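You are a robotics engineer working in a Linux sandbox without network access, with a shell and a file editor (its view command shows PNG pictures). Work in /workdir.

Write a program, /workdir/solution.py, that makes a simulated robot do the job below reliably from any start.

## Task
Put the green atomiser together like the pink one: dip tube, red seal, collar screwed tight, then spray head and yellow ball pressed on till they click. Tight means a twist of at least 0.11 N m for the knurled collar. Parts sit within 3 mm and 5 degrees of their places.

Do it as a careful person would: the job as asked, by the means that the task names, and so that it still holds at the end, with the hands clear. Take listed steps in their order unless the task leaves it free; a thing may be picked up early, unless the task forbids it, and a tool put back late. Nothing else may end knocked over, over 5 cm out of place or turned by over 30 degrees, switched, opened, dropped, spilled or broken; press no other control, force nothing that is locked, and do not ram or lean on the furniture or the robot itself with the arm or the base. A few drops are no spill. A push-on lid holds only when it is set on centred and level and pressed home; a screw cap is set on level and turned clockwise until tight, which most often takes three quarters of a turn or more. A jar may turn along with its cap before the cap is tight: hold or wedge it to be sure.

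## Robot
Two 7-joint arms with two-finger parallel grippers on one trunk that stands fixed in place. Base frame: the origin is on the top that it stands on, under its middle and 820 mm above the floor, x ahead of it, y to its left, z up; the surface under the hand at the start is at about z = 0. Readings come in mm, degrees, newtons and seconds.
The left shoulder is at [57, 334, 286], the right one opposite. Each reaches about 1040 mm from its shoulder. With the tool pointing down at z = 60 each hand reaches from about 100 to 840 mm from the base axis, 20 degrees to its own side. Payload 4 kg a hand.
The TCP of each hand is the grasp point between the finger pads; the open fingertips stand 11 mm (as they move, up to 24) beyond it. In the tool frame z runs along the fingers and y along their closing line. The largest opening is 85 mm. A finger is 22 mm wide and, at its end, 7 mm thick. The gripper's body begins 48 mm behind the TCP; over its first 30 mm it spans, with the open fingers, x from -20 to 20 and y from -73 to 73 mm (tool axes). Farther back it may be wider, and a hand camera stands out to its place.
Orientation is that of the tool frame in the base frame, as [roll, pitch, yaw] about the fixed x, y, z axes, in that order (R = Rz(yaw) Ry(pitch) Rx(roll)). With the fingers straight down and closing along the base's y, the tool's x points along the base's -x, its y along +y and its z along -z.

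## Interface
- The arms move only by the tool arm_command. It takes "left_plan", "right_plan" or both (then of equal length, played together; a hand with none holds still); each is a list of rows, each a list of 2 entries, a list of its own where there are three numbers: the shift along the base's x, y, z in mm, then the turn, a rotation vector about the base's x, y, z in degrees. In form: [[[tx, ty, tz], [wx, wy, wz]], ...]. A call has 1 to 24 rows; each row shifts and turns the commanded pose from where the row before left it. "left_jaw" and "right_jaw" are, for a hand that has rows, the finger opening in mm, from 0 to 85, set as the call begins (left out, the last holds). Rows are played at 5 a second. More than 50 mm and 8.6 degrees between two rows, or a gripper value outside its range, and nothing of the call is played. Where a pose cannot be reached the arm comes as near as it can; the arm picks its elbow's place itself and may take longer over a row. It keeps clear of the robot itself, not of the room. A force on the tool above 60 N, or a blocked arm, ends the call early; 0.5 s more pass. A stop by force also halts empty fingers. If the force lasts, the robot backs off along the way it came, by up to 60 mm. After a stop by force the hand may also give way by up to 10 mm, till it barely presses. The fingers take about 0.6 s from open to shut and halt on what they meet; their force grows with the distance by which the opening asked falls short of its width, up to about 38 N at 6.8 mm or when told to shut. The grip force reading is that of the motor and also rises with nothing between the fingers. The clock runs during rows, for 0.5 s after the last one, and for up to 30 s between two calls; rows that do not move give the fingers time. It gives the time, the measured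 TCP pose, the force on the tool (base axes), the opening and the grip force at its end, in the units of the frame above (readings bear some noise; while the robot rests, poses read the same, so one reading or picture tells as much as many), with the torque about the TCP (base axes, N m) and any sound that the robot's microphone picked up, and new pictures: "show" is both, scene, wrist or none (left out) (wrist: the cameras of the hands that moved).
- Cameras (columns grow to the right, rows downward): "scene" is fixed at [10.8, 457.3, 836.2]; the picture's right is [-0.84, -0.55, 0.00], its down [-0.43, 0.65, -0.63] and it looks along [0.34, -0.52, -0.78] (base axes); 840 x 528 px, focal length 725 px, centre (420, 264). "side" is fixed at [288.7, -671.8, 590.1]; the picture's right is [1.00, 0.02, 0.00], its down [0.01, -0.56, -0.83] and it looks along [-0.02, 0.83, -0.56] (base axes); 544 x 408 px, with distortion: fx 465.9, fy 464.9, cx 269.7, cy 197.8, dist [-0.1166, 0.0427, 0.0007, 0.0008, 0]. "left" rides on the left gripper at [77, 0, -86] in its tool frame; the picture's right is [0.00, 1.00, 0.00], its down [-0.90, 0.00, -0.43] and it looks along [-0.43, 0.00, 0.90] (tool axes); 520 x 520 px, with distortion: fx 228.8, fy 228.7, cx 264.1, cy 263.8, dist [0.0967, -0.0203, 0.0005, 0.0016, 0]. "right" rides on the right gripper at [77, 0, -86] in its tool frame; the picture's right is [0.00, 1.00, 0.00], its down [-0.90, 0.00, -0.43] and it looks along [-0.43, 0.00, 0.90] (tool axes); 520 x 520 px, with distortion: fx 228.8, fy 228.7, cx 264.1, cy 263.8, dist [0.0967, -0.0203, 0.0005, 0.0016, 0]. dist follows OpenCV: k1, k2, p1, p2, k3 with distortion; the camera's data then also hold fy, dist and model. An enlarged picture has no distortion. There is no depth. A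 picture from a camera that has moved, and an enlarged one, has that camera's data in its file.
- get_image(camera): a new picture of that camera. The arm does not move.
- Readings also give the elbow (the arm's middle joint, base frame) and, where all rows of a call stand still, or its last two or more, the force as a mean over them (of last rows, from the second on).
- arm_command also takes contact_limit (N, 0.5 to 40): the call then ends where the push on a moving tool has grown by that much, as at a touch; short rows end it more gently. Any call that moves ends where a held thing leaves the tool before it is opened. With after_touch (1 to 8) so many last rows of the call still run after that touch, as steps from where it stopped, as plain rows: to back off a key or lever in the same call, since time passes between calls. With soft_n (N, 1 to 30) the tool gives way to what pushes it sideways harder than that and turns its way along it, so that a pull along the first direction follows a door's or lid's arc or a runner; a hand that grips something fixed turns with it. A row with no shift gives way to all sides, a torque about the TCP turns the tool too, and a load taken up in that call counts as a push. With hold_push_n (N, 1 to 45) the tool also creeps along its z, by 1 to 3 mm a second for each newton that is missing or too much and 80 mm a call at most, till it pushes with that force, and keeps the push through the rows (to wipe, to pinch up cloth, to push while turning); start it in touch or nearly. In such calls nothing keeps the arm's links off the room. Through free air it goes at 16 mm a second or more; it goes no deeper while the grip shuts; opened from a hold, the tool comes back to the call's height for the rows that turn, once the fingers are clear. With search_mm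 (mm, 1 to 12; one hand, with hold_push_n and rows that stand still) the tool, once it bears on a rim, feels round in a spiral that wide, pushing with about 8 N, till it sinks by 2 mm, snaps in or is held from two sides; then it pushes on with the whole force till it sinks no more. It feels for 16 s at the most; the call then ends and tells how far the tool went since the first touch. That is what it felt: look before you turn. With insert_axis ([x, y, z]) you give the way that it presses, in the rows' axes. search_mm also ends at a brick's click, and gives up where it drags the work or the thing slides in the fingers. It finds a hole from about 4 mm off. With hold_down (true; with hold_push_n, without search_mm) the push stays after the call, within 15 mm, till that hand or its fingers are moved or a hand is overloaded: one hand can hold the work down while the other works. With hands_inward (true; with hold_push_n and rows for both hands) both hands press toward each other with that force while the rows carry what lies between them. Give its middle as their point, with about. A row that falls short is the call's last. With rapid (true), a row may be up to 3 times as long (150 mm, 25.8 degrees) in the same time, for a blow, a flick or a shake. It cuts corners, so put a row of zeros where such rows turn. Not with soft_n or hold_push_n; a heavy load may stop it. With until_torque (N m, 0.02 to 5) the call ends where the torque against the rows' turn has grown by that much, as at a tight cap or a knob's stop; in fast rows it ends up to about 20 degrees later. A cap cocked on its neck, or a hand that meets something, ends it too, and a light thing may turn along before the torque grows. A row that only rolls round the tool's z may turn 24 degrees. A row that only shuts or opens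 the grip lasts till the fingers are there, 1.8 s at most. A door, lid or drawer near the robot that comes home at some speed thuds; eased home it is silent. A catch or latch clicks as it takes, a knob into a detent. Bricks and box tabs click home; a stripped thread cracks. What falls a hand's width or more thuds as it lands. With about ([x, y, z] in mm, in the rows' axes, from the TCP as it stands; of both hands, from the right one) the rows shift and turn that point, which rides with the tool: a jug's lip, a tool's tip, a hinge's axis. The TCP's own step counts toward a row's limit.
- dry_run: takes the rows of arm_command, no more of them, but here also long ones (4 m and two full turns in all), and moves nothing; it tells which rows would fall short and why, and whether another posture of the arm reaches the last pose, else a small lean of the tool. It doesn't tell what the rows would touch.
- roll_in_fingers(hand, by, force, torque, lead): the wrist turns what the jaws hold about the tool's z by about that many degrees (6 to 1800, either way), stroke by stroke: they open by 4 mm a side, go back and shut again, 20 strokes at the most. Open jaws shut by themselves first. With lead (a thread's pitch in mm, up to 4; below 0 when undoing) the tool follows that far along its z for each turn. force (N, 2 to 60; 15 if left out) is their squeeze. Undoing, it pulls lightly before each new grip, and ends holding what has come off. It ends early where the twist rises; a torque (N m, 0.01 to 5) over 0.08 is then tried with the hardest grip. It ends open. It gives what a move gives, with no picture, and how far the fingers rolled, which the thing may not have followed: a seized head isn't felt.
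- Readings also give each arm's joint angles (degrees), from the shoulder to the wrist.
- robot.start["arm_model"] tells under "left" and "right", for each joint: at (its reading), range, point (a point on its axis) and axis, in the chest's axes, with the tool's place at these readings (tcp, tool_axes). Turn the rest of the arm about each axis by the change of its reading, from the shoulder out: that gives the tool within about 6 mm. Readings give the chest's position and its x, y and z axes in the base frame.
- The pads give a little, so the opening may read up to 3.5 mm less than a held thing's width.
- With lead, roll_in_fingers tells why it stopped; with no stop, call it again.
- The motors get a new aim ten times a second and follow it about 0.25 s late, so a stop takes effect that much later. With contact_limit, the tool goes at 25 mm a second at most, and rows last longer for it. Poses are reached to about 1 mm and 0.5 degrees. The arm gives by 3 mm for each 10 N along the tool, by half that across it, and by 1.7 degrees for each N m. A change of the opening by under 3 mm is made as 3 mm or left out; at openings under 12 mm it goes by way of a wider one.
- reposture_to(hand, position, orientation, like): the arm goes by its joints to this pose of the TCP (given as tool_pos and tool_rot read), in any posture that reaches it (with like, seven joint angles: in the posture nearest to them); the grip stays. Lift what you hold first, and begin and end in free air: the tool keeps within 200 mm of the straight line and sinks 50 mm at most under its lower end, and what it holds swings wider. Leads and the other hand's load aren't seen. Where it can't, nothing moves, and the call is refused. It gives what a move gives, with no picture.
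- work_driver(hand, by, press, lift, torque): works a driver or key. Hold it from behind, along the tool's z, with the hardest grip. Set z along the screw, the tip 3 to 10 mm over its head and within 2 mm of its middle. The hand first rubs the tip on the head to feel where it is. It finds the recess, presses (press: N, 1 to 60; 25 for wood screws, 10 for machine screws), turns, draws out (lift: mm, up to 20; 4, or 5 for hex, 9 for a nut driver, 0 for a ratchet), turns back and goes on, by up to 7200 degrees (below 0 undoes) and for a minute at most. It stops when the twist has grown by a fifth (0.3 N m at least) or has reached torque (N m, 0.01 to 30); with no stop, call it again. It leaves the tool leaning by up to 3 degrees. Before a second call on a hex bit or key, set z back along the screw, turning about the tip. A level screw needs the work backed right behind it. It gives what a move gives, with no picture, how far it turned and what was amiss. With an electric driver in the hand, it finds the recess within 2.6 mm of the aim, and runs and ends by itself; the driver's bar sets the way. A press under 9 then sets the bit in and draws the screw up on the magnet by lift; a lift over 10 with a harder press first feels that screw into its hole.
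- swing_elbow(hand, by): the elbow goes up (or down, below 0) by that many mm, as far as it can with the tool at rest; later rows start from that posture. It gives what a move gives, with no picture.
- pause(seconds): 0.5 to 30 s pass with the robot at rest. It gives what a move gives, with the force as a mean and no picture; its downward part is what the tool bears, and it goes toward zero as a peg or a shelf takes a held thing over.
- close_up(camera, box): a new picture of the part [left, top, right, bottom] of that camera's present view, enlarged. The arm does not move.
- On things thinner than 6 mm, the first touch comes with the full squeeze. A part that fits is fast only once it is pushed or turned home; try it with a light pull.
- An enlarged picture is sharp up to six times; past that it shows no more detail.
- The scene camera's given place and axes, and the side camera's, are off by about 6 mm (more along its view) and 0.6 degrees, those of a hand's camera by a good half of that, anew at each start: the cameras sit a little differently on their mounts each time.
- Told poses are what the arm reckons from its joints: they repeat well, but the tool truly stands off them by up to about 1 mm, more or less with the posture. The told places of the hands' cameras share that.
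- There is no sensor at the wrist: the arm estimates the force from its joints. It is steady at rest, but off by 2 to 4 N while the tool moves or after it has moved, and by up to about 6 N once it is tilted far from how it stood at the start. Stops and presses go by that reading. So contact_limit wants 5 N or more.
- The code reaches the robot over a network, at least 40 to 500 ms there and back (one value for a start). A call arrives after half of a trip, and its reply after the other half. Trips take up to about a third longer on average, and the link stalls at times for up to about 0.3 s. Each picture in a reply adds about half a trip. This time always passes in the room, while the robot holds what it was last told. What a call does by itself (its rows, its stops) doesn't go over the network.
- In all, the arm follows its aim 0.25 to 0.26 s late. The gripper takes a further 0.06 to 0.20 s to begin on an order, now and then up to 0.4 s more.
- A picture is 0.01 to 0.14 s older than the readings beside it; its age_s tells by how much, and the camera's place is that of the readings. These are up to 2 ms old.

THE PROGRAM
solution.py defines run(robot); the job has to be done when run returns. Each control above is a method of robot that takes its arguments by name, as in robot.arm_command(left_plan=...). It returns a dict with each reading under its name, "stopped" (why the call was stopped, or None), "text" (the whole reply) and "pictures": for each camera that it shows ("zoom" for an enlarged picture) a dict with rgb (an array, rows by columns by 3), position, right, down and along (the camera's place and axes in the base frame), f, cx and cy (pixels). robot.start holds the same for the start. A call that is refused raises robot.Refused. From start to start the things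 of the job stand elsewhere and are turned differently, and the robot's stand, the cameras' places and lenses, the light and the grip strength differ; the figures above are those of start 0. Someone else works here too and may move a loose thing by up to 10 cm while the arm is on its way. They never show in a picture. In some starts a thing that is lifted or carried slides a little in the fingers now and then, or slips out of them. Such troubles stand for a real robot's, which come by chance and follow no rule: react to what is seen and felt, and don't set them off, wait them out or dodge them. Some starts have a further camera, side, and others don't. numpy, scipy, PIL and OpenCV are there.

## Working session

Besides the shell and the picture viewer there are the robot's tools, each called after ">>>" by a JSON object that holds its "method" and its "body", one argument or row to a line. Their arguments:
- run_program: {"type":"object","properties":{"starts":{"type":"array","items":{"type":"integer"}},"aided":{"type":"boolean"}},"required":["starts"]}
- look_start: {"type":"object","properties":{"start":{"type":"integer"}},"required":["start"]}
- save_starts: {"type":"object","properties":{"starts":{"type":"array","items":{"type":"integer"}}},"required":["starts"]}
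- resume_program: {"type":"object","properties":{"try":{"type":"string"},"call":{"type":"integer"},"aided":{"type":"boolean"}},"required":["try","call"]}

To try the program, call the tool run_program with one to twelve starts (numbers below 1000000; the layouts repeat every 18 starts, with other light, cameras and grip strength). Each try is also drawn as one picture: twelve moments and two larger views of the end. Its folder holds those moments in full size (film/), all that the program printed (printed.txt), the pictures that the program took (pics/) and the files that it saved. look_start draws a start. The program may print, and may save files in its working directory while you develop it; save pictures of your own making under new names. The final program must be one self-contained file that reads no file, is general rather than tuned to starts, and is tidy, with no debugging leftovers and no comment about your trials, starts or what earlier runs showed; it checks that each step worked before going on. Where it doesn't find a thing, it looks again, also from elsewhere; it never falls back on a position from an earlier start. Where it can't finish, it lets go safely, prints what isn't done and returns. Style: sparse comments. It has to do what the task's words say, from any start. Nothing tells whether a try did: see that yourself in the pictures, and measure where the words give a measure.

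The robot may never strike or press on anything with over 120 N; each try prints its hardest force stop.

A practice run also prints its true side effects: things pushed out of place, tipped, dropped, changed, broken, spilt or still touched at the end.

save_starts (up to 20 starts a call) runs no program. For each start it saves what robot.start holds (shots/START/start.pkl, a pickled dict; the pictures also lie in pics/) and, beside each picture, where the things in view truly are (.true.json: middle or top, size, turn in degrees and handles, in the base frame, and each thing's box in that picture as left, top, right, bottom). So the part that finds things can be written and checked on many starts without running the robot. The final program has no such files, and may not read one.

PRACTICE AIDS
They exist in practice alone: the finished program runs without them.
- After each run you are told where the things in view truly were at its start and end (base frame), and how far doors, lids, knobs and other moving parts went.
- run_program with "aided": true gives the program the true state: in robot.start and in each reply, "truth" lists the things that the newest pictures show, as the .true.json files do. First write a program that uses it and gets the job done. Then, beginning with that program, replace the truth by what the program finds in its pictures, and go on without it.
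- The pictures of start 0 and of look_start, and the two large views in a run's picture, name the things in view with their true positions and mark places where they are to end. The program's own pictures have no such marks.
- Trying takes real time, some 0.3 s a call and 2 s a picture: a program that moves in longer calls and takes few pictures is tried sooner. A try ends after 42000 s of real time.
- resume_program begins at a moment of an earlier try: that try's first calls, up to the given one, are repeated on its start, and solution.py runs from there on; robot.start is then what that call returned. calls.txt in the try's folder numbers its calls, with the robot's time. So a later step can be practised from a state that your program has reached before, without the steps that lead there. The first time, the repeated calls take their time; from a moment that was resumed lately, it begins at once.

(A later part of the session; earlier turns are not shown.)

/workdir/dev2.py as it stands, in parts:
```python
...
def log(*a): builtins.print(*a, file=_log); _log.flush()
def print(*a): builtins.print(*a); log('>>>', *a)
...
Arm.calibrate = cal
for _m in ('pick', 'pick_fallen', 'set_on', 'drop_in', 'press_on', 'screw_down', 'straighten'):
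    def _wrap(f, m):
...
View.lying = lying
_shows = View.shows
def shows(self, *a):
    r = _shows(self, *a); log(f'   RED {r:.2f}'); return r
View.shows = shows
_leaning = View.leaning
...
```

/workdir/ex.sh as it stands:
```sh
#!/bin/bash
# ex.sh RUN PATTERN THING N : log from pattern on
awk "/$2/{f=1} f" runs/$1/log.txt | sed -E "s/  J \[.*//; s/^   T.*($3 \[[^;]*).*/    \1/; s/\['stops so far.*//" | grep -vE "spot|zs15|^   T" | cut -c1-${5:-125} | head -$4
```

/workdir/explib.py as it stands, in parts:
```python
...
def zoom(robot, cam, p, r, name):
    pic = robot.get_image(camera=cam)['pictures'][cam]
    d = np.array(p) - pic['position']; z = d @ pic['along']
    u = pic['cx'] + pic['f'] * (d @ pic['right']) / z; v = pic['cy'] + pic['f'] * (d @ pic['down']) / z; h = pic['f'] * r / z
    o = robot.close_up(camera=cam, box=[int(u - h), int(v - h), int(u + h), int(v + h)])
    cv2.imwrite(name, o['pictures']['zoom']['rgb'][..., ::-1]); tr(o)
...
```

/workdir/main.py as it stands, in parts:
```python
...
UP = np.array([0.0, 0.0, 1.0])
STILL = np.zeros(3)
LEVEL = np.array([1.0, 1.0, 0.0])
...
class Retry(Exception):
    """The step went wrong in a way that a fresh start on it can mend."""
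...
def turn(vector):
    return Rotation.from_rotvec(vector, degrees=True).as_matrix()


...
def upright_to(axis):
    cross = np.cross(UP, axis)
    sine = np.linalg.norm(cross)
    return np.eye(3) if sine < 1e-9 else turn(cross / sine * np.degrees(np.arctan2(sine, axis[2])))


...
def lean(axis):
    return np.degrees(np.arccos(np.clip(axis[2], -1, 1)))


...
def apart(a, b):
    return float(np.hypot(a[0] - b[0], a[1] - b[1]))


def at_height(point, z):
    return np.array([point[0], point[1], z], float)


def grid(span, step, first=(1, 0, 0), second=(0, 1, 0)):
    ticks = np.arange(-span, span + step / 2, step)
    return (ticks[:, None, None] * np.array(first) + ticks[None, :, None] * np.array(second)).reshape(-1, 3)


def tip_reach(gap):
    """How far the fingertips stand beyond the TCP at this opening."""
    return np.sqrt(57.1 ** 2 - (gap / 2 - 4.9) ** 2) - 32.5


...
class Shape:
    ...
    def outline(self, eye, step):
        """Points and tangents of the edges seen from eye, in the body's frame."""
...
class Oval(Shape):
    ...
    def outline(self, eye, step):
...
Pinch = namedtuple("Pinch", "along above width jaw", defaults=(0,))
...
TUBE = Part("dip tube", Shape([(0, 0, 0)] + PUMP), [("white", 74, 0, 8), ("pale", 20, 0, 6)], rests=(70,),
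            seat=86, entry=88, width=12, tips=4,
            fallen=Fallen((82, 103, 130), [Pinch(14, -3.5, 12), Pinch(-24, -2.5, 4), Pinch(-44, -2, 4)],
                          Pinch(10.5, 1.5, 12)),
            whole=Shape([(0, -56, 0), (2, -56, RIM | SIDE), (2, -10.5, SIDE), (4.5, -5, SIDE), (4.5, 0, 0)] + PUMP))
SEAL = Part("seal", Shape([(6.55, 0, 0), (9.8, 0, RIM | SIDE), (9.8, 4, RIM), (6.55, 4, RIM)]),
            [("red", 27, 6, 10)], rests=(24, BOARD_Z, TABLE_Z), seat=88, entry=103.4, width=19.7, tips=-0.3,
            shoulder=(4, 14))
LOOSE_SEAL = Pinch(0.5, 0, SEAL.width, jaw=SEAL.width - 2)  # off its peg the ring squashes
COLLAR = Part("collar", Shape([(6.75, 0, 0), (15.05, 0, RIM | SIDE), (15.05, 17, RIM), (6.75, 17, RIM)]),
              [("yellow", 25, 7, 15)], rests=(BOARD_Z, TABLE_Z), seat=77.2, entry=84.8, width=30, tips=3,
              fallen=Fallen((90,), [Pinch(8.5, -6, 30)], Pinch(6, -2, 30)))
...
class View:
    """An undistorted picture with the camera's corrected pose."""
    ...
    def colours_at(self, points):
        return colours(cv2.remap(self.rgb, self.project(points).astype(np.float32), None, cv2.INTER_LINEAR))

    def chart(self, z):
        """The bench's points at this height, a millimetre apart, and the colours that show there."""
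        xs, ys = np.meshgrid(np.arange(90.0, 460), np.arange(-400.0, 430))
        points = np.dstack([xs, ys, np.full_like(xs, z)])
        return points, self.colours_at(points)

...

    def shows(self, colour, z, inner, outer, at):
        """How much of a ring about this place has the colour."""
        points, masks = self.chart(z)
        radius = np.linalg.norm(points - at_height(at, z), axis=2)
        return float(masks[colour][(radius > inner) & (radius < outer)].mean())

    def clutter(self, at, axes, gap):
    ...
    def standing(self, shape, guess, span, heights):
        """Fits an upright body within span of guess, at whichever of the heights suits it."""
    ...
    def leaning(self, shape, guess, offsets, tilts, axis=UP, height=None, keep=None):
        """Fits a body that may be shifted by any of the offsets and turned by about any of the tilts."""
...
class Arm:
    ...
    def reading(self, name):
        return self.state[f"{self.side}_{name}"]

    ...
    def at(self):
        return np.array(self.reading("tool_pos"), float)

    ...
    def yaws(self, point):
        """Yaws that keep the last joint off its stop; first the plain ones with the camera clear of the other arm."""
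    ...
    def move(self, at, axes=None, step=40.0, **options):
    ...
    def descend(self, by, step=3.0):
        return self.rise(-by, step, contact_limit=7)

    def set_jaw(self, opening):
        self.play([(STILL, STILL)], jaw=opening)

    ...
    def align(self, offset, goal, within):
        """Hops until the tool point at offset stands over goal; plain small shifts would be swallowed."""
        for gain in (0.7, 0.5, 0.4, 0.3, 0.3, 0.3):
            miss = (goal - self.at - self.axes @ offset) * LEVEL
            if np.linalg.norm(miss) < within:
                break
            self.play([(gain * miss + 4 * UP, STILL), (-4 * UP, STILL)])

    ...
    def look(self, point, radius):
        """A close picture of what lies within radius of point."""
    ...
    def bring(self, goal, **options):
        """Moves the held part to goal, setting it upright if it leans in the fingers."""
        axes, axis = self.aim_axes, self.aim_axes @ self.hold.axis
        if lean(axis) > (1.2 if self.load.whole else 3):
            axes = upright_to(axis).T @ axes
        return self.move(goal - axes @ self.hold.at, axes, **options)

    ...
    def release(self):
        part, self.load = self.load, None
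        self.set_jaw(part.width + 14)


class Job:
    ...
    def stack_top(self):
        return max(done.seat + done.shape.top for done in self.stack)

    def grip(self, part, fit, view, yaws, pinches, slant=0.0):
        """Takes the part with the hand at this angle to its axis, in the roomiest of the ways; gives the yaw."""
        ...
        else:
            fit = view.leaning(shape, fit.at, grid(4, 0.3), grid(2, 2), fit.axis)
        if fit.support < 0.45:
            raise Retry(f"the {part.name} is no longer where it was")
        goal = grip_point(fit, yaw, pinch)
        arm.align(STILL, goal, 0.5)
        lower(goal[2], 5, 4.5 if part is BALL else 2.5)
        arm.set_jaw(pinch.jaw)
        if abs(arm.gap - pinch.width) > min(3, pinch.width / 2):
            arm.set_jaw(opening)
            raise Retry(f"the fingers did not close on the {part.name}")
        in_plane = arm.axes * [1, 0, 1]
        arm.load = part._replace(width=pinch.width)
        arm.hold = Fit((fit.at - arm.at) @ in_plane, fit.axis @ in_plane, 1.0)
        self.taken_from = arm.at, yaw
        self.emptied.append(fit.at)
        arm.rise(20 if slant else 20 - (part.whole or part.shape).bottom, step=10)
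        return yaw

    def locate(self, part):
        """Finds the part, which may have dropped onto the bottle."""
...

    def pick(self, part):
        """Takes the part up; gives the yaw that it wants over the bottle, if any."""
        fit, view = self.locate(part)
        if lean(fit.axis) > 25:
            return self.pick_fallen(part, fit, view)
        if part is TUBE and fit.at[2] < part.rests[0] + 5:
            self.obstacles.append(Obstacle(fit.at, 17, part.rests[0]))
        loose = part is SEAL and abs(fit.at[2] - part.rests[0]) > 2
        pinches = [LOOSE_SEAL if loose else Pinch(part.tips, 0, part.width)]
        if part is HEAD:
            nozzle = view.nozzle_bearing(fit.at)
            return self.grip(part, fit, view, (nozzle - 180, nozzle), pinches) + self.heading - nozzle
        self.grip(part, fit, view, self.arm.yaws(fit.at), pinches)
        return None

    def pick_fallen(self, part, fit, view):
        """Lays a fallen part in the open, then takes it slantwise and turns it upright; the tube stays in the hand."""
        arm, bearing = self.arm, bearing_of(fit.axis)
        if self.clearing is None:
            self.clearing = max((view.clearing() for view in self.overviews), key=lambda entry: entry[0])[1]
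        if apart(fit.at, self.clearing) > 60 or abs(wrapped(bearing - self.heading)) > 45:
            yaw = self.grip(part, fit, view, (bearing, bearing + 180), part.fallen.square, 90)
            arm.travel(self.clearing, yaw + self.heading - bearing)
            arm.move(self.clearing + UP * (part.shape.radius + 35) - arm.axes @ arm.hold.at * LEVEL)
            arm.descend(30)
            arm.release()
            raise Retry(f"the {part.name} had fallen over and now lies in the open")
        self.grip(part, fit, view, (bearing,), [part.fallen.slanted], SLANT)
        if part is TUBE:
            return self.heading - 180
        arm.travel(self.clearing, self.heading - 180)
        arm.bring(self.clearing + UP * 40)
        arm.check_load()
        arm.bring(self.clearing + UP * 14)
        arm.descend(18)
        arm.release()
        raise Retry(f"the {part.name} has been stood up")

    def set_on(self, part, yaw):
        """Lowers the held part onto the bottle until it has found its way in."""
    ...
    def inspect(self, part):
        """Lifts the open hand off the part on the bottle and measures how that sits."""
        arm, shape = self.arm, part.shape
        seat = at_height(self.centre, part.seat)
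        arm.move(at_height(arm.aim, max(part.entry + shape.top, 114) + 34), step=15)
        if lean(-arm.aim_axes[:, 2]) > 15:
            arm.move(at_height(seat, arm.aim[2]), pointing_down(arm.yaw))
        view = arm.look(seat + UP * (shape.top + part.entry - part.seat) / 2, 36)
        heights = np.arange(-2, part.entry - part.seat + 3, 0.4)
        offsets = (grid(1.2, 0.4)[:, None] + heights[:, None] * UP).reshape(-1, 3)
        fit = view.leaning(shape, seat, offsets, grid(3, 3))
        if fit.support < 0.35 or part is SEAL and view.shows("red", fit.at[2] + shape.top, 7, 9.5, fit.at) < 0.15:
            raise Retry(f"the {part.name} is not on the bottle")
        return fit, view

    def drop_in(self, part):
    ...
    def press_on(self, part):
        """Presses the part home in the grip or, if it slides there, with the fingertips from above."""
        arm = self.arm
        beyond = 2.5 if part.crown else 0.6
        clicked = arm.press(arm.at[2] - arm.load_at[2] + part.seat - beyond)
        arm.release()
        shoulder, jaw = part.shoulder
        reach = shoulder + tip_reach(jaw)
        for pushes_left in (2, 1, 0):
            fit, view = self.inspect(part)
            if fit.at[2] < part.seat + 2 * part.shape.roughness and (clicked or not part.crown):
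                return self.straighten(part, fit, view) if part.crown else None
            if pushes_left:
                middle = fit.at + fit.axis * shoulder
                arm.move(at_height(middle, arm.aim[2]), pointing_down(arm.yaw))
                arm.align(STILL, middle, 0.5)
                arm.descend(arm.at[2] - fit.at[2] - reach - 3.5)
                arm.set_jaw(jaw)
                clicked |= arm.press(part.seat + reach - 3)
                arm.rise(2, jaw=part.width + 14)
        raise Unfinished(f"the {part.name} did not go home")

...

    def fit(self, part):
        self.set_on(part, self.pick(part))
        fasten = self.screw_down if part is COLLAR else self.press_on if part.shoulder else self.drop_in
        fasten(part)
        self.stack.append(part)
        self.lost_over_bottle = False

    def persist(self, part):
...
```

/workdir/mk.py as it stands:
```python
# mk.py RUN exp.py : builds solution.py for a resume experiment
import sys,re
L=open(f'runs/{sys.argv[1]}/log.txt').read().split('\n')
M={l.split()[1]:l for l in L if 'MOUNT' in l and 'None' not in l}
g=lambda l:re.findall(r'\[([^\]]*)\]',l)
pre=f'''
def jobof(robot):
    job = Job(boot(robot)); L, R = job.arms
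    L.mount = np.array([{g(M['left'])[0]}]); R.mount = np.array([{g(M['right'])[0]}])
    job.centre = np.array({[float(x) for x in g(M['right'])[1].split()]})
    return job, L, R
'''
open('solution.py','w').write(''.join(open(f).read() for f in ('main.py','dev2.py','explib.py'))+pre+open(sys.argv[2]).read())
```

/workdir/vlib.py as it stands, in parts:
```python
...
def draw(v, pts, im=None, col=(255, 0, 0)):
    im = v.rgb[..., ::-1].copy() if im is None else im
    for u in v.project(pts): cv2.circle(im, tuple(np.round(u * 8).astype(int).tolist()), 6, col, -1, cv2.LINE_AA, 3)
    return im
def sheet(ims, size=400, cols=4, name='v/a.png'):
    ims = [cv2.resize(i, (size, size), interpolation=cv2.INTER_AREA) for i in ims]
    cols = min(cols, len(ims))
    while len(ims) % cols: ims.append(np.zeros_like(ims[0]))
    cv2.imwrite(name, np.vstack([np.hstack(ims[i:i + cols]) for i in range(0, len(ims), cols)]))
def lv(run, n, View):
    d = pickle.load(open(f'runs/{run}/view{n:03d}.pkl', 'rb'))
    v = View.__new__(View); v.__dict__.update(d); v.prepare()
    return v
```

```bash
cd /workdir && grep -n "left the tool" runs/0[12]*/log.txt runs/030*/log.txt | cut -c1-130 | head -30; ./ex.sh 030_start61 "== pick seal" "k seal" 32 110;  ./ex.sh 030_start63 "== pick seal" "k seal" 24 110
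```

```text
runs/023_start47/log.txt:203:#145 294s l   [273.0, -107.6, 215.5] y5 F [0, 1, -1] gap 0.0 stopped in row 4 (left hand): the held t
runs/023_start47/log.txt:229:#162 313s l   [273.5, -107.8, 205.2] y-1 F [-2, -1, 1] gap 0.0 stopped in row 4 (left hand): the held
runs/025_start3/log.txt:114:#77 110s r   [235.0, 227.4, 215.6] y10 F [1, 0, 1] gap 0.0 stopped in row 4 (right hand): the held thi
runs/025_start7/log.txt:67:#46 65s r   [390.1, 101.8, 167.4] y0 F [0, -1, -2] gap 0.0 stopped in row 8 (right hand): the held thin
runs/030_start61/log.txt:116:#72 134s l   [307.5, -49.4, 212.4] y0 F [0, 1, 1] gap 0.0 stopped in row 7 (left hand): the held thin
runs/030_start63/log.txt:115:#72 109s r   [313.0, 9.2, 215.0] y0 F [-1, 0, 0] gap 0.0 stopped in row 8 (right hand): the held thin
== pick seal
#60 113s r   [290.2, -102.2, 215.1] y0 F [0, 1, -1] gap 26.4   
#61 117s r   [329.5, -541.0, 270.4] y-70 F [0, 0, -1] gap 26.4   
#62 120s l   [380.2, 182.0, 213.7] y-0 F [-1, 0, 0] gap 85.2   
    k seal [381, 180, 26] y-102 t0
   fit v21 seal [381.56 179.17  24.  ] tool [ -1.37  -2.49 189.71] lean [ 0. -0.] sup 0.98 zs0
   dry 0 0 True
#65 123s l  {'jaw': 33.7} [380.6, 179.4, 213.7] y0 F [-1, 0, 0] gap 33.1   
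#66 125s l   [380.9, 179.2, 60.9] y-0 F [0, 0, -1] gap 33.1   
    k seal [381, 180, 26] y-102 t0
   fit v22 seal [381.28 179.37  23.99] tool [-0.38  0.24 36.91] lean [0. 0.] sup 0.98 zs0
#68 127s l  {'cl': 7} [380.7, 179.3, 47.7] y0 F [0, 1, 0] gap 33.1   
#69 128s l  {'jaw': 0.0} [380.8, 179.2, 47.8] y0 F [0, 1, 0] gap 19.2   
#70 130s l   [380.6, 179.2, 67.9] y0 F [0, 1, -1] gap 19.2   
== set_on seal None
#71 132s l   [380.2, 178.6, 212.8] y-0 F [0, 1, 0] gap 18.8   
#72 134s l   [307.5, -49.4, 212.4] y0 F [0, 1, 1] gap 0.0 stopped in row 7 (left hand): the held thing left th
>>> Starting over: the seal slipped out of the fingers.
== pick seal
#73 135s l   [307.4, -49.3, 214.8] y0 F [-1, 0, 0] gap 0.0   
#74 137s l  {'jaw': 85.0} [330.1, 150.2, 270.2] y-0 F [0, 0, 2] gap 84.8   
    k seal [324, 3, 14] y-105 t0
#76 140s l  {'jaw': 85.0} [330.1, -99.3, 271.4] y-0 F [0, 1, 0] gap 84.8   
    k seal [324, 3, 14] y-105 t0
#78 146s l   [330.7, 539.2, 271.7] y70 F [0, 1, -1] gap 84.8   
#79 149s r   [321.6, 7.0, 215.1] y0 F [0, 0, -1] gap 26.4   
    k seal [324, 3, 14] y-105 t0
   fit v25 seal [324.11   3.16  12.  ] tool [ -4.61  -3.86 203.07] lean [-0. -0.] sup 0.96 zs0
   dry 0 0 True
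#82 152s r  {'jaw': 33.7} [325.3, 2.5, 216.4] y0 F [0, 1, -1] gap 33.6   
#83 154s r   [325.1, 3.0, 51.2] y0 F [0, 0, -1] gap 33.6   
    k seal [324, 3, 14] y-105 t0
== pick seal
#59 94s r   [314.1, 11.5, 215.4] y-0 F [1, -2, 0] gap 25.5   
#60 96s r   [279.4, 310.4, 186.2] y10 F [-2, -2, 1] gap 25.5   
    k seal [283, 306, 26] y-78 t0
   fit v20 seal [283.04 306.38  23.99] tool [ -3.16  -4.32 162.21] lean [0. 0.] sup 0.99 zs0
   dry 0 0 True
#63 98s r  {'jaw': 33.7} [282.0, 305.1, 200.7] y0 F [-2, 0, 0] gap 33.7   
#64 99s r   [282.2, 305.1, 62.2] y0 F [0, 1, 1] gap 33.7   
    k seal [283, 306, 26] y-78 t0
   fit v21 seal [282.68 306.36  23.98] tool [-0.48  1.19 38.22] lean [ 0. -0.] sup 0.99 zs0
#66 100s r   [282.4, 305.6, 62.6] y0 F [-1, 0, 1] gap 33.7   
#67 101s r   [282.6, 306.5, 62.6] y0 F [1, 1, 0] gap 33.7   
#68 103s r  {'cl': 7} [282.6, 306.3, 47.7] y0 F [0, 0, 3] gap 33.7   
#69 104s r  {'jaw': 0.0} [282.7, 306.3, 47.7] y0 F [0, 0, 3] gap 19.1   
#70 105s r   [282.6, 306.2, 68.1] y0 F [1, 1, -1] gap 19.1   
== set_on seal None
#71 106s r   [282.1, 305.8, 197.4] y0 F [1, -1, 0] gap 19.1   
#72 109s r   [313.0, 9.2, 215.0] y0 F [-1, 0, 0] gap 0.0 stopped in row 8 (right hand): the held thing left th
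>>> Starting over: the seal slipped out of the fingers.
== pick seal
#73 110s r  {'jaw': 33.7} [313.1, 9.3, 215.0] y0 F [-1, 0, -1] gap 34.1   
#74 112s r   [312.9, 9.3, 147.5] y0 F [1, 2, 0] gap 34.1   
    k seal [347, -63, 14] y-143 t0
   fit v22 seal [313.94  12.01  85.79] tool [-1.15  2.6  61.72] lean [-2.5 -3.6] sup 0.34 zs2.5
```

```bash
cd /workdir && cat > exp47.py <<'E'

def run(robot):
    job, L, R = jobof(robot); arm = job.arm = R
    job.stack.append(TUBE); job.heading = 180
    home = base = arm.aim.copy()
    res = []
    for n in range(18):
        jaw = (7, 0, 10.5)[n % 3]
        arm.move(at_height(arm.aim, 150)); arm.move(at_height(home, 150), jaw=33.7)
        v = arm.look(at_height(home, 14), 70); fit = v.standing(SEAL.shape, at_height(home, 12), 50, (12,))
        if fit.support < 0.6: break
        arm.move(at_height(fit.at, 150)); arm.descend(99, 30)
        v = arm.look(fit.at, 30); fit = v.standing(SEAL.shape, fit.at, 6, (12,))
        arm.align(STILL, fit.at, 0.5)
        arm.descend(arm.at[2] - 10 - tip_reach(19.7), 5)
        arm.set_jaw(jaw); gf = arm.reading('grip_force')
        legs = 0
        for goal in (at_height(arm.aim, 145), base * LEVEL + [-50, 0, 145], base * LEVEL + [0, 40, 145], at_height(base, 145), at_height(base, 50)):
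            r = arm.move(goal, step=15); home = arm.at
            if r['stopped'] or arm.gap < max(3, jaw - 0.5): break
            legs += 1
        else:
            arm.descend(12)
            arm.set_jaw(33.7)
        res.append((jaw, round(gf), legs))
    print(res)
E
python3 mk.py 032_start3 exp47.py
```

```text
(no output)
```

>>> {"method": "resume_program", "body": {
  "try": "032_start3",
  "call": 117
}}

```text
start 3: the program ran to its end; ended at 525 s after 213 calls; force stops 0; side effects: none; picture: runs/040_start3/film.png
truly, at the start (base frame, mm): dip tube middle [351.0, 189.0, 56.0], turned -84.0 degrees; neck seal middle [318.0, 261.0, 26.0], turned -84.0 degrees; knurled collar middle [236.0, 227.0, 21.0], turned -84.0 degrees; spray head middle [320.0, -121.0, 26.0], turned -84.0 degrees; squeeze ball middle [284.0, -199.0, 36.0], turned -84.0 degrees; wax warmer plug middle [643.0, 258.0, 260.0], turned -84.0 degrees; roller heater lid middle [492.0, 407.0, 102.0], turned to -0.0 degrees (shut 0.0, open 95.0); wax warmer cord middle [628.0, 267.0, 83.0]; roller heater plug middle [617.0, 486.0, 260.0], turned -84.0 degrees; wax heat dial middle [421.0, 172.0, 40.0], turned to 0.0 degrees (shut 0.0, open 140.0); wax warmer middle [508.0, 182.0, 38.0], turned -84.0 degrees; roller heater switch middle [431.0, 324.0, 28.0], turned to -0.0 degrees (shut 0.0, open 50.0); nail lamp plug middle [665.0, 59.0, 260.0], turned -84.0 degrees; finished pink atomiser middle [388.0, -184.0, 92.0], turned -84.0 degrees; roller heater middle [492.0, 407.0, 35.0], turned -84.0 degrees; ring box middle [623.0, -168.0, 497.0], turned -82.0 degrees
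truly, at the end (base frame, mm): dip tube middle [321.0, -34.0, 72.0], turned 154.0 degrees; neck seal middle [343.0, 18.0, 21.0], turned -72.0 degrees; knurled collar middle [236.0, 227.0, 21.0], turned -84.0 degrees; spray head middle [320.0, -121.0, 26.0], turned -84.0 degrees; squeeze ball middle [284.0, -199.0, 36.0], turned -84.0 degrees; atomiser work board middle [308.0, 34.0, 35.0], turned -84.0 degrees; green atomiser bottle middle [321.0, -35.0, 49.0], turned -83.0 degrees; wax heat dial middle [421.0, 172.0, 40.0], turned to 0.0 degrees (shut 0.0, open 140.0); ultrasonic cleaner lid middle [446.0, 648.0, 99.0], turned to -0.0 degrees (shut 0.0, open 100.0); wax warmer middle [508.0, 182.0, 38.0], turned -84.0 degrees; hot roller middle [316.0, 493.0, 30.0], turned 96.0 degrees; hair dryer switch middle [316.0, 435.0, 48.0], turned to -0.0 degrees (shut 0.0, open 50.0); cleaner start button middle [380.0, 590.0, 25.0], slid to -0.0 (shut 0.0, open 3.0); roller heater lid middle [492.0, 407.0, 102.0], turned to -0.0 degrees (shut 0.0, open 95.0); hair dryer middle [302.0, 400.0, 36.0], turned -84.0 degrees; hair dryer plug middle [608.0, 566.0, 260.0], turned -84.0 degrees
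truly, parts that move: roller heater lid turns from 0 (shut) to 95 (open) degrees: -0 at the start, -0 to -0 on the way, -0 at the end; wax heat dial turns from 0 (shut) to 140 (open) degrees: 0 at the start, 0 to 0 on the way, 0 at the end; roller heater switch turns from 0 (shut) to 50 (open) degrees: -0 at the start, -0 to -0 on the way, -0 at the end; ultrasonic cleaner lid turns from 0 (shut) to 100 (open) degrees: -0 at the start, -0 to -0 on the way, -0 at the end; hair dryer switch turns from 0 (shut) to 50 (open) degrees: -0 at the start, -0 to -0 on the way, -0 at the end; cleaner start button slides from 0 (shut) to 3 (open) mm: -0 at the start, -0 to -0 on the way, -0 at the end
[(7, 17, 5), (0, 51, 5), (10.5, 26, 0), (7, 18, 5), (0, 50, 1), (10.5, 11, 5), (7, 18, 5), (0, 51, 5), (10.5, 14, 5), (7, 27, 1), (0, 50, 4), (10.5, 13, 2), (7, 27, 5), (0, 50, 0)]
```

```bash
cd /workdir && R=$(ls runs | tail -1); echo $R; cat runs/$R/printed.txt; grep -E "left the|left t" runs/$R/log.txt | cut -c1-110
```

```text
040_start3
[(7, 17, 5), (0, 51, 5), (10.5, 26, 0), (7, 18, 5), (0, 50, 1), (10.5, 11, 5), (7, 18, 5), (0, 51, 5), (10.5, 14, 5), (7, 27, 1), (0, 50, 4), (10.5, 13, 2), (7, 27, 5), (0, 50, 0)]
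#44 284s r   [321.3, 87.3, 79.1] y0 F [0, 2, 2] gap 10.9 stopped in row 4 (right hand): the held thing left th
#71 324s r   [271.9, 86.4, 144.8] y0 F [0, 2, 1] gap 0.0 stopped in row 4 (right hand): the held thing left th
#150 440s r   [272.0, 86.9, 143.3] y0 F [-2, 2, -1] gap 6.5 stopped in row 4 (right hand): the held thing left
#164 460s r   [321.6, 87.2, 49.7] y0 F [0, 2, 1] gap 0.0 stopped in row 7 (right hand): the held thing left th
#181 484s r   [307.1, 115.1, 144.6] y0 F [-1, 2, 0] gap 10.4 stopped in row 4 (right hand): the held thing lef
#195 505s r  {'cl': 7} [321.0, 86.4, 39.6] y0 F [0, 1, 5] gap 6.8 stopped in row 4 (right hand): the held thin
#207 523s r   [320.4, 86.6, 145.8] y0 F [0, 2, 2] gap 0.0 stopped in row 8 (right hand): the held thing left t
```

```bash
cd /workdir && cp main.py main_v4.py && python3 - <<'E'
s=open('main.py').read()
def rep(a,b):
    global s
    assert s.count(a)==1,(s.count(a),a)
    s=s.replace(a,b)
rep('''LOOSE_SEAL = Pinch(0.5, 0, SEAL.width, jaw=SEAL.width - 2)  # off its peg the ring squashes
''','''LOOSE_SEAL = Pinch(-1.5, 0, SEAL.width, jaw=7)  # off its peg the ring squashes to half its width
''')
rep('''        if abs(arm.gap - pinch.width) > min(3, pinch.width / 2):
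''','''        least = pinch.jaw + 1 if pinch.jaw else max(pinch.width - 3, pinch.width / 2)
        if not least < arm.gap < pinch.width + 3:
''')
rep("arm.load = part._replace(width=pinch.width)","arm.load = part._replace(width=arm.gap)")
rep('''    def pick(self, part):
        """Takes the part up; gives the yaw that it wants over the bottle, if any."""
        fit, view = self.locate(part)
''','''    def pick(self, part, fit, view):
        """Takes the part up; gives the yaw that it wants over the bottle, if any."""
''')
rep('''        loose = part is SEAL and abs(fit.at[2] - part.rests[0]) > 2
        pinches = [LOOSE_SEAL if loose else Pinch(part.tips, 0, part.width)]
''','''        pinches = [Pinch(part.tips, 0, part.width)]
''')
rep('''        arm.release()
        shoulder, jaw = part.shoulder
''','''        arm.release()
        self.push_home(part, clicked)

    def push_home(self, part, clicked=False):
        """Pushes the part down with the fingertips until it is seen to be home."""
        arm, (shoulder, jaw) = self.arm, part.shoulder
''')
rep('''        """Presses the part home in the grip or, if it slides there, with the fingertips from above."""
''','')
rep('''    def fit(self, part):
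        self.set_on(part, self.pick(part))
        fasten = self.screw_down if part is COLLAR else self.press_on if part.shoulder else self.drop_in
        fasten(part)
''','''    def fit_loose_seal(self, fit, view):
        """The squashed ring is poorly held, so it goes the shortest way and is let go over the pump."""
        arm, way = self.arm, apart(fit.at, self.centre)
        if way > 5:
            self.grip(SEAL, fit, view, arm.yaws(fit.at), [LOOSE_SEAL])
            tops = [top for at, _, top in self.obstacles if apart(at, fit.at) + apart(at, self.centre) < way + 100]
            clear = max(tops + [self.stack_top()]) + 5
            for point in (fit.at, self.centre):
                arm.bring(at_height(point, clear), step=15)
            arm.descend(clear - SEAL.entry)
            arm.release()
        self.push_home(SEAL)

    def fit(self, part):
        fit, view = self.locate(part)
        if part is SEAL and abs(fit.at[2] - part.rests[0]) > 2:
            self.fit_loose_seal(fit, view)
        else:
            self.set_on(part, self.pick(part, fit, view))
            fasten = self.screw_down if part is COLLAR else self.press_on if part.shoulder else self.drop_in
            fasten(part)
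''')
open('main.py','w').write(s)
d=open('dev2.py').read()
d=d.replace("'screw_down', 'straighten'):","'screw_down', 'straighten', 'push_home'):")
open('dev2.py','w').write(d)
E
cat > exp48.py <<'E'

def run(robot):
    job, L, R = jobof(robot); arm = job.arm = R
    job.stack.append(TUBE); job.heading = 180
    job.persist(SEAL)
    zoom(robot, 'scene', at_height(job.centre, 100), 40, 'z1.jpg')
E
python3 mk.py 032_start3 exp48.py
```

```text
(no output)
```

>>> {"method": "resume_program", "body": {
  "try": "032_start3",
  "call": 117,
  "aided": true
}}

```text
start 3: the program crashed; ended at 292 s after 49 calls; force stops 0; side effects: none; picture: runs/041_start3/film.png
truly, at the start (base frame, mm): dip tube middle [351.0, 189.0, 56.0], turned -84.0 degrees; neck seal middle [318.0, 261.0, 26.0], turned -84.0 degrees; knurled collar middle [236.0, 227.0, 21.0], turned -84.0 degrees; spray head middle [320.0, -121.0, 26.0], turned -84.0 degrees; squeeze ball middle [284.0, -199.0, 36.0], turned -84.0 degrees; wax warmer plug middle [643.0, 258.0, 260.0], turned -84.0 degrees; roller heater lid middle [492.0, 407.0, 102.0], turned to -0.0 degrees (shut 0.0, open 95.0); wax warmer cord middle [628.0, 267.0, 83.0]; roller heater plug middle [617.0, 486.0, 260.0], turned -84.0 degrees; wax heat dial middle [421.0, 172.0, 40.0], turned to 0.0 degrees (shut 0.0, open 140.0); wax warmer middle [508.0, 182.0, 38.0], turned -84.0 degrees; roller heater switch middle [431.0, 324.0, 28.0], turned to -0.0 degrees (shut 0.0, open 50.0); nail lamp plug middle [665.0, 59.0, 260.0], turned -84.0 degrees; finished pink atomiser middle [388.0, -184.0, 92.0], turned -84.0 degrees; roller heater middle [492.0, 407.0, 35.0], turned -84.0 degrees; ring box middle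 [623.0, -168.0, 497.0], turned -82.0 degrees
truly, at the end (base frame, mm): dip tube middle [321.0, -35.0, 72.0], turned 154.0 degrees; knurled collar middle [236.0, 227.0, 21.0], turned -84.0 degrees; spray head middle [320.0, -121.0, 26.0], turned -84.0 degrees; squeeze ball middle [285.0, -199.0, 36.0], turned -84.0 degrees; finished pink atomiser middle [388.0, -184.0, 92.0], turned -84.0 degrees; lavender oil bottle pump middle [462.0, -533.0, 157.0], slid to -0.0 (shut 0.0, open 14.0); curling wand switch middle [328.0, -362.0, 44.0], turned to -0.0 degrees (shut 0.0, open 50.0); green atomiser bottle middle [321.0, -35.0, 49.0], turned -83.0 degrees; lavender oil bottle middle [468.0, -532.0, 67.0], turned -84.0 degrees; nail lamp button middle [568.0, -78.0, 109.0], slid to -0.0 (shut 0.0, open 3.0); rechargeable cell middle [433.0, -351.0, 8.0], turned -64.0 degrees; curling wand cord middle [582.0, -249.0, 49.0]; curling wand middle [344.0, -460.0, 18.0], turned -83.0 degrees; toothbrush charger middle [587.0, -201.0, 17.0], turned -84.0 degrees; sprung minus contact middle [558.0, -346.0, 24.0], slid to -0.0 (shut 0.0, open 4.0); nail lamp middle [541.0, -25.0, 53.0], turned -84.0 degrees
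truly, parts that move: roller heater lid turns from 0 (shut) to 95 (open) degrees: -0 at the start, -0 to -0 on the way, -0 at the end; wax heat dial turns from 0 (shut) to 140 (open) degrees: 0 at the start, 0 to 0 on the way, 0 at the end; roller heater switch turns from 0 (shut) to 50 (open) degrees: -0 at the start, -0 to -0 on the way, -0 at the end; ultrasonic cleaner lid turns from 0 (shut) to 100 (open) degrees: -0 at the start, -0 to -0 on the way, -0 at the end; hair dryer switch turns from 0 (shut) to 50 (open) degrees: -0 at the start, -0 to -0 on the way, -0 at the end; cleaner start button slides from 0 (shut) to 3 (open) mm: -0 at the start, -0 to -0 on the way, -0 at the end; nail lamp button slides from 0 (shut) to 3 (open) mm: -0 at the start, -0 to -0 on the way, -0 at the end; lavender oil bottle pump slides from 0 (shut) to 14 (open) mm: -0 at the start, -0 to -0 on the way, -0 at the end
Starting over: the seal is not on the bottle.
Traceback (most recent call last):
  File "solution.py", line 1172, in run
    job.persist(SEAL)
    ~~~~~~~~~~~^^^^^^
  File "solution.py", line 1012, in persist
    return self.fit(part)
           ~~~~~~~~^^^^^^
  File "solution.py", line 999, in fit
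    fit, view = self.locate(part)
                ~~~~~~~~~~~^^^^^^
  File "solution.py", line 838, in locate
    return self.find(part)
           ~~~~~~~~~^^^^^^
  File "solution.py", line 730, in find
    raise Unfinished(f"the {part.name} was not found")
<run_path>.Unfinished: the seal was not found
```

```bash
cd /workdir && R=$(ls runs | tail -1); echo $R; ./ex.sh $R "" "k seal" 90 120
```

```text
041_start3
#1 219s r   [320.9, 86.7, 214.0] y-0 F [0, 1, 1] gap 34.1   
#2 221s r  {'jaw': 85.0} [330.2, 150.8, 269.3] y-0 F [0, 3, 1] gap 85.3   
    k seal [320, 85, 14] y-63 t0
#4 224s r  {'jaw': 85.0} [329.7, -99.1, 269.4] y-0 F [0, 2, 0] gap 85.3   
    k seal [320, 85, 14] y-63 t0
#6 227s r   [317.2, 80.0, 215.5] y-0 F [1, 2, 0] gap 85.3   
    k seal [320, 85, 14] y-63 t0
   fit v3 seal [320.54  85.2   12.  ] tool [ -2.97   4.86 203.52] lean [-0. -0.] sup 0.97 zs0
   dry 0 0 True
#9 228s r  {'jaw': 33.7} [320.0, 86.4, 215.6] y-0 F [-1, 2, 0] gap 33.5   
#10 236s r  {'cl': 7} [320.0, 86.2, 48.0] y-0 F [1, 4, -1] gap 33.5   
    k seal [320, 85, 14] y-63 t0
   fit v4 seal [320.55  85.66  12.  ] tool [-0.49 -0.54 36.  ] lean [-0.  0.] sup 0.99 zs0
#12 238s r   [320.8, 86.1, 48.7] y-0 F [0, 4, -1] gap 33.5   
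#13 239s r   [320.6, 86.0, 48.7] y-0 F [0, 3, -1] gap 33.5   
#14 240s r  {'cl': 7} [321.0, 85.9, 35.2] y-0 F [1, 3, 1] gap 33.5   
#15 242s r  {'jaw': 7.0} [320.6, 86.1, 36.4] y-0 F [0, 2, 4] gap 9.6   
#16 242s r   [320.4, 85.3, 54.7] y-0 F [-2, 2, 0] gap 9.6   
#17 245s r   [320.3, 85.9, 143.2] y-0 F [2, 3, 0] gap 9.6   
#18 247s r   [321.1, -34.6, 143.0] y-0 F [2, 2, 0] gap 9.6   
#19 249s r  {'cl': 7} [321.1, -34.3, 133.0] y-0 F [0, 0, 1] gap 6.0 TOUCH  
#20 250s r  {'jaw': 23.6} [321.2, -34.2, 133.1] y-0 F [0, 0, 1] gap 23.9   
== push_home seal
#21 251s r   [321.1, -34.5, 148.7] y-0 F [1, 0, 0] gap 23.9   
    k seal [322, -33, 103] y-129 t24
   fit v5 seal [320.98 -33.68  85.87] tool [ 0.12  1.15 62.83] lean [-3.9 -3.4] sup 0.30 zs2.5
>>> Starting over: the seal is not on the bottle.
#23 253s r   [321.2, -34.6, 215.6] y-0 F [-1, 0, 1] gap 23.9   
#24 255s r  {'jaw': 85.0} [329.8, 151.0, 269.8] y-0 F [1, 2, 1] gap 85.3   
    k seal [322, -33, 103] y-129 t24
#26 257s r  {'jaw': 85.0} [329.9, -99.8, 270.2] y-0 F [1, 4, 0] gap 85.3   
    k seal [322, -33, 103] y-129 t24
#28 261s r   [330.3, -538.7, 269.9] y-70 F [1, 1, 1] gap 85.3   
#29 265s l   [345.7, -86.3, 214.1] y0 F [1, 2, 0] gap 85.3   
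    k seal [322, -33, 103] y-129 t24
   fit v8 seal [332.9  -68.15  24.  ] tool [ 12.47  18.15 190.12] lean [-0.  0.] sup 0.21 zs0
#31 267s l   [369.7, -168.5, 215.8] y0 F [-1, 0, -1] gap 85.3   
    k seal [322, -33, 103] y-129 t24
   fit v9 seal [ 366.18 -185.64   24.  ] tool [  3.18 -16.81 191.84] lean [-0. -0.] sup 0.28 zs0
#33 269s l  {'jaw': 85.0} [258.8, -209.0, 270.8] y0 F [-1, 1, -1] gap 85.3   
    k seal [322, -33, 103] y-129 t24
#35 272s l  {'jaw': 85.0} [278.8, 20.9, 269.6] y0 F [-1, 0, 0] gap 85.3   
    k seal [322, -33, 103] y-129 t24
#37 274s l  {'jaw': 85.0} [258.3, 250.5, 270.0] y0 F [0, -1, 0] gap 85.3   
    k seal [322, -33, 103] y-129 t24
#39 277s l   [328.6, 541.1, 269.7] y70 F [-1, -1, 0] gap 85.3   
#40 281s r   [364.9, 20.9, 215.1] y-0 F [-1, 2, 0] gap 85.3   
    k seal [322, -33, 103] y-129 t24
   fit v13 seal [342.71  -1.19  24.  ] tool [ 22.82 -21.79 191.06] lean [-0.  0.] sup 0.14 zs0
#42 286s r   [330.4, -538.4, 269.4] y-70 F [1, 1, 2] gap 85.3   
#43 290s l   [368.6, -169.1, 214.1] y-0 F [-1, 0, 1] gap 85.3   
    k seal [322, -33, 103] y-129 t24
   fit v14 seal [ 365.43 -184.97   24.  ] tool [  2.76 -17.55 189.96] lean [-0.  0.] sup 0.25 zs0
#45 292s l   [371.1, -199.7, 214.7] y0 F [0, 1, 0] gap 85.3   
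    k seal [322, -33, 103] y-129 t24
   fit v15 seal [ 365.68 -186.1    24.  ] tool [  5.42  12.93 190.75] lean [-0.  0.] sup 0.26 zs0
```

```bash
cd /workdir && cp runs/041_start3/fit005.jpg v/f1.jpg; cp runs/032_start1/fit093.jpg v/f2.jpg; python3 -c "
import cv2,numpy as np,glob
ims=[cv2.resize(cv2.imread(f),(520,520)) for f in ('v/f1.jpg','v/f2.jpg')]
cv2.imwrite('v/a.png',np.hstack(ims))"; cat vlib.py
```

```text
import pickle, glob, numpy as np, cv2
def loadview(run, n, View):
    d = pickle.load(open(glob.glob(f'runs/{run:03d}*')[0] + f'/view{n:03d}.pkl', 'rb'))
    v = View.__new__(View); v.__dict__.update(d)
    v.tones = cv2.GaussianBlur(np.sqrt(v.rgb.astype(np.float32) + 8) * 16, (0, 0), 0.8)
    return v
def draw(v, pts, im=None, col=(255, 0, 0)):
    im = v.rgb[..., ::-1].copy() if im is None else im
    for u in v.project(pts): cv2.circle(im, tuple(np.round(u * 8).astype(int).tolist()), 6, col, -1, cv2.LINE_AA, 3)
    return im
def sheet(ims, size=400, cols=4, name='v/a.png'):
    ims = [cv2.resize(i, (size, size), interpolation=cv2.INTER_AREA) for i in ims]
    cols = min(cols, len(ims))
    while len(ims) % cols: ims.append(np.zeros_like(ims[0]))
    cv2.imwrite(name, np.vstack([np.hstack(ims[i:i + cols]) for i in range(0, len(ims), cols)]))
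def lv(run, n, View):
    d = pickle.load(open(f'runs/{run}/view{n:03d}.pkl', 'rb'))
    v = View.__new__(View); v.__dict__.update(d); v.prepare()
    return v
```

View /workdir/v/a.png

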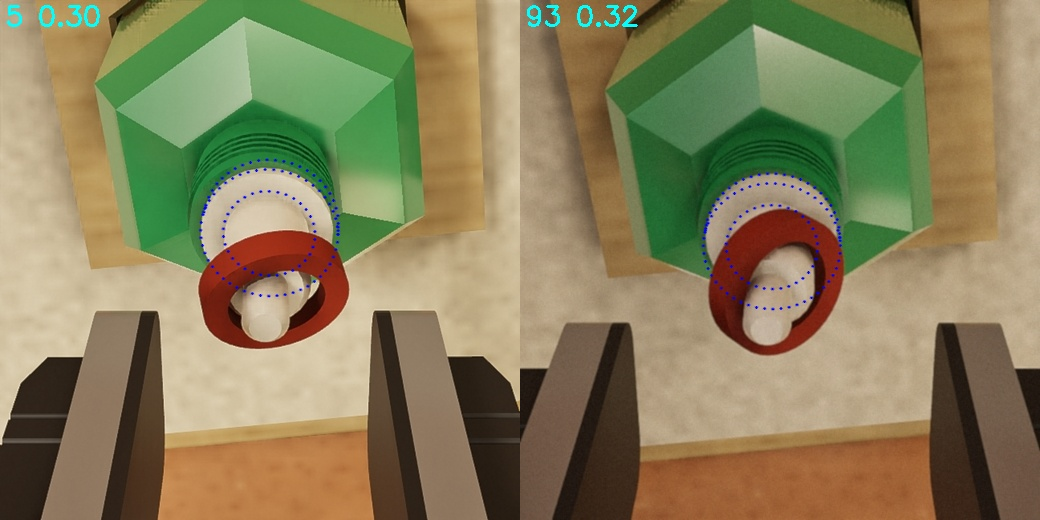

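```bash
cd /workdir && python3 - <<'E'
s=open('main.py').read()
def rep(a,b):
    global s
    assert s.count(a)==1,(s.count(a),a)
    s=s.replace(a,b)
rep('''        heights = np.arange(-2, part.entry - part.seat + 3, 0.4)
        offsets = (grid(1.2, 0.4)[:, None] + heights[:, None] * UP).reshape(-1, 3)
        fit = view.leaning(shape, seat, offsets, grid(3, 3))
        if fit.support < 0.35 or part is SEAL and view.shows("red", fit.at[2] + shape.top, 7, 9.5, fit.at) < 0.15:
            raise Retry(f"the {part.name} is not on the bottle")
        return fit, view
''','''        for top, step, span, tilts, enough in ((part.entry + 3, 0.4, 1.2, grid(3, 3), 0.45),
                                               (self.stack_top() + 3, 0.8, 7.2, grid(40, 10), 0.6)):
            heights = np.arange(-2, top - part.seat, step)
            offsets = (grid(span, step)[:, None] + heights[:, None] * UP).reshape(-1, 3)
            fit = view.leaning(shape, seat, offsets, tilts)
            if fit.support > enough and (part is not SEAL or view.redness(fit) > 0.15):
                return fit, view
        raise Retry(f"the {part.name} is not on the bottle")
''')
rep('''    def shows(self, colour, z, inner, outer, at):
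        """How much of a ring about this place has the colour."""
        points, masks = self.chart(z)
        radius = np.linalg.norm(points - at_height(at, z), axis=2)
        return float(masks[colour][(radius > inner) & (radius < outer)].mean())
''','''    def redness(self, fit):
        """How red the top face of a seal in this pose shows."""
        face = [turn(UP * angle) @ [8.2, 0, SEAL.shape.top] for angle in range(0, 360, 5)]
        return float(self.colours_at(fit.at + np.array([face]) @ upright_to(fit.axis).T)["red"].mean())
''')
rep('''                middle = fit.at + fit.axis * shoulder
''','''                middle = self.centre if part is SEAL else fit.at + fit.axis * shoulder
''')
rep('''                arm.descend(arm.at[2] - fit.at[2] - reach - 3.5)
''','''                arm.descend(arm.at[2] - fit.at[2] - reach - 3.5 - part.shape.radius * np.hypot(*fit.axis[:2]))
''')
open('main.py','w').write(s)
d=open('dev2.py').read()
d=d.replace("_shows = View.shows","_shows = View.redness").replace("View.shows = shows","View.redness = shows")
open('dev2.py','w').write(d)
E
cat > t_insp.py <<'E'
import time, sys
from main import *
from vlib import *
ims=[]
for run,n,part,c,top in (('041_start3',5,SEAL,(321.3,-35,86),113.8),('032_start1',93,SEAL,(319.4,-3.5,86),113.8),('032_start1',86,SEAL,(319.4,-3.5,86),113.8)):
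    v=lv(run,n,View); seat=at_height(c,part.seat); t=time.time()
    step=0.8
    heights=np.arange(-2,top+3-part.seat,step)
    offsets=(grid(7.2,step)[:,None]+heights[:,None]*UP).reshape(-1,3)
    f=v.leaning(part.shape,seat,offsets,grid(40,10))
    print(run,n,f,lean(f.axis),v.redness(f),time.time()-t)
    ims.append(draw(v,v.outline(part.shape,f.at,f.axis,1)[0]))
sheet(ims)
E
python3 t_insp.py; grep -n "" runs/041_start3/calls.txt | sed -n '1,2p;135,145p'
```

```text
041_start3 5 Fit(at=array([322.01531779, -33.59182854, 100.80402855]), axis=array([0.35559384, 0.20272719, 0.91238956]), support=0.8977450728416443) 24.16231168308412 0.9545015692710876 9.863961935043335
032_start1 93 Fit(at=array([319.58262647,  -4.09075926,  99.40829651]), axis=array([-0.01786042,  0.61020611,  0.79204135]), support=0.7850737571716309) 37.623309687185504 0.8723548650741577 10.560635805130005
032_start1 86 Fit(at=array([318.8514721 ,  -3.46484217,  84.53726474]), axis=array([-0.00330125, -0.00245267,  0.99999154]), support=0.40194278955459595) 0.23563766507127318 0.0 10.358836889266968
1:1 1.4 s arm_command
2:2 3.7 s arm_command
135:135 241.5 s arm_command
136:136 242.5 s arm_command
137:137 244.9 s arm_command
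138:138 247.3 s arm_command
139:139 249.1 s arm_command
140:140 250.2 s arm_command
141:141 251.0 s arm_command
142:142 251.2 s close_up
143:143 252.8 s arm_command
144:144 254.6 s arm_command
145:145 254.7 s close_up
```

```bash
cd /workdir && python3 - <<'E'
import glob,re,collections
D=collections.defaultdict(list)
for f in sorted(glob.glob('runs/02[3-9]*/log.txt')+glob.glob('runs/03[02]*/log.txt')):
    for l in open(f):
        m=re.match(r'   fit v(\d+) (\D+) \[([^\]]*)\].*sup ([\d.]+) zs2.5',l)
        if m and float(m.group(3).split()[2])>70: D[m.group(2)].append((float(m.group(4)),f[5:16],m.group(1),round(float(m.group(3).split()[2]))))
for k,v in D.items(): print(k,len(v),sorted(v)[:14])
E
cat > exp49.py <<'E'

def run(robot):
    job, L, R = jobof(robot); arm = job.arm = R
    job.stack.append(TUBE); job.heading = 180
    try: job.push_home(SEAL)
    except Exception as e: print(e)
    zoom(robot, 'scene', at_height(job.centre, 100), 40, 'z1.jpg')
E
python3 mk.py 032_start3 exp49.py
```

```text
dip tube 34 [(0.26, '032_start0/', '24', 87), (0.61, '023_start54', '17', 86), (0.64, '023_start41', '17', 86), (0.65, '032_start0/', '43', 86), (0.66, '028_start59', '18', 86), (0.66, '030_start68', '20', 86), (0.66, '032_start2/', '24', 86), (0.68, '030_start66', '20', 86), (0.69, '028_start63', '18', 86), (0.69, '030_start59', '18', 86), (0.69, '030_start63', '19', 86), (0.7, '023_start50', '17', 86), (0.7, '023_start55', '17', 88), (0.7, '028_start65', '18', 86)]
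seal 82 [(0.28, '032_start3/', '33', 84), (0.29, '032_start3/', '68', 85), (0.32, '032_start1/', '93', 86), (0.32, '032_start4/', '69', 86), (0.33, '032_start3/', '47', 85), (0.34, '030_start63', '22', 86), (0.34, '032_start3/', '96', 85), (0.35, '032_start4/', '83', 86), (0.35, '032_start5/', '33', 86), (0.35, '032_start5/', '61', 88), (0.36, '032_start1/', '44', 84), (0.36, '032_start1/', '65', 84), (0.36, '032_start3/', '61', 85), (0.36, '032_start3/', '75', 85)]
collar 26 [(0.19, '032_start2/', '44', 88), (0.82, '028_start63', '28', 77), (0.84, '023_start49', '27', 77), (0.84, '028_start60', '28', 78), (0.84, '028_start65', '28', 77), (0.84, '030_start60', '32', 77), (0.84, '030_start66', '30', 77), (0.85, '023_start47', '27', 77), (0.85, '023_start50', '27', 77), (0.85, '023_start54', '27', 77), (0.85, '023_start55', '27', 77), (0.85, '028_start58', '28', 77), (0.85, '028_start59', '28', 77), (0.85, '028_start62', '28', 77)]
spray head 51 [(0.87, '030_start67', '35', 103), (0.9, '028_start60', '33', 104), (0.91, '023_start50', '32', 104), (0.91, '023_start54', '32', 109), (0.91, '023_start54', '33', 104), (0.91, '028_start65', '34', 104), (0.91, '030_start60', '37', 105), (0.92, '023_start41', '32', 103), (0.92, '023_start52', '33', 104), (0.92, '028_start65', '33', 108), (0.92, '030_start67', '33', 103), (0.93, '024_start57', '2', 104), (0.93, '030_start59', '35', 104), (0.93, '030_start59', '36', 105)]
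ball 38 [(0.93, '028_start58', '42', 124), (0.94, '023_start40', '37', 125), (0.94, '023_start48', '37', 124), (0.95, '023_start49', '41', 124), (0.95, '028_start58', '41', 124), (0.95, '028_start59', '46', 125), (0.95, '028_start64', '58', 124), (0.95, '028_start65', '42', 124), (0.96, '023_start40', '38', 124), (0.96, '023_start41', '37', 124), (0.96, '023_start41', '38', 123), (0.96, '023_start57', '37', 124), (0.96, '028_start58', '40', 125), (0.96, '028_start64', '57', 124)]
```

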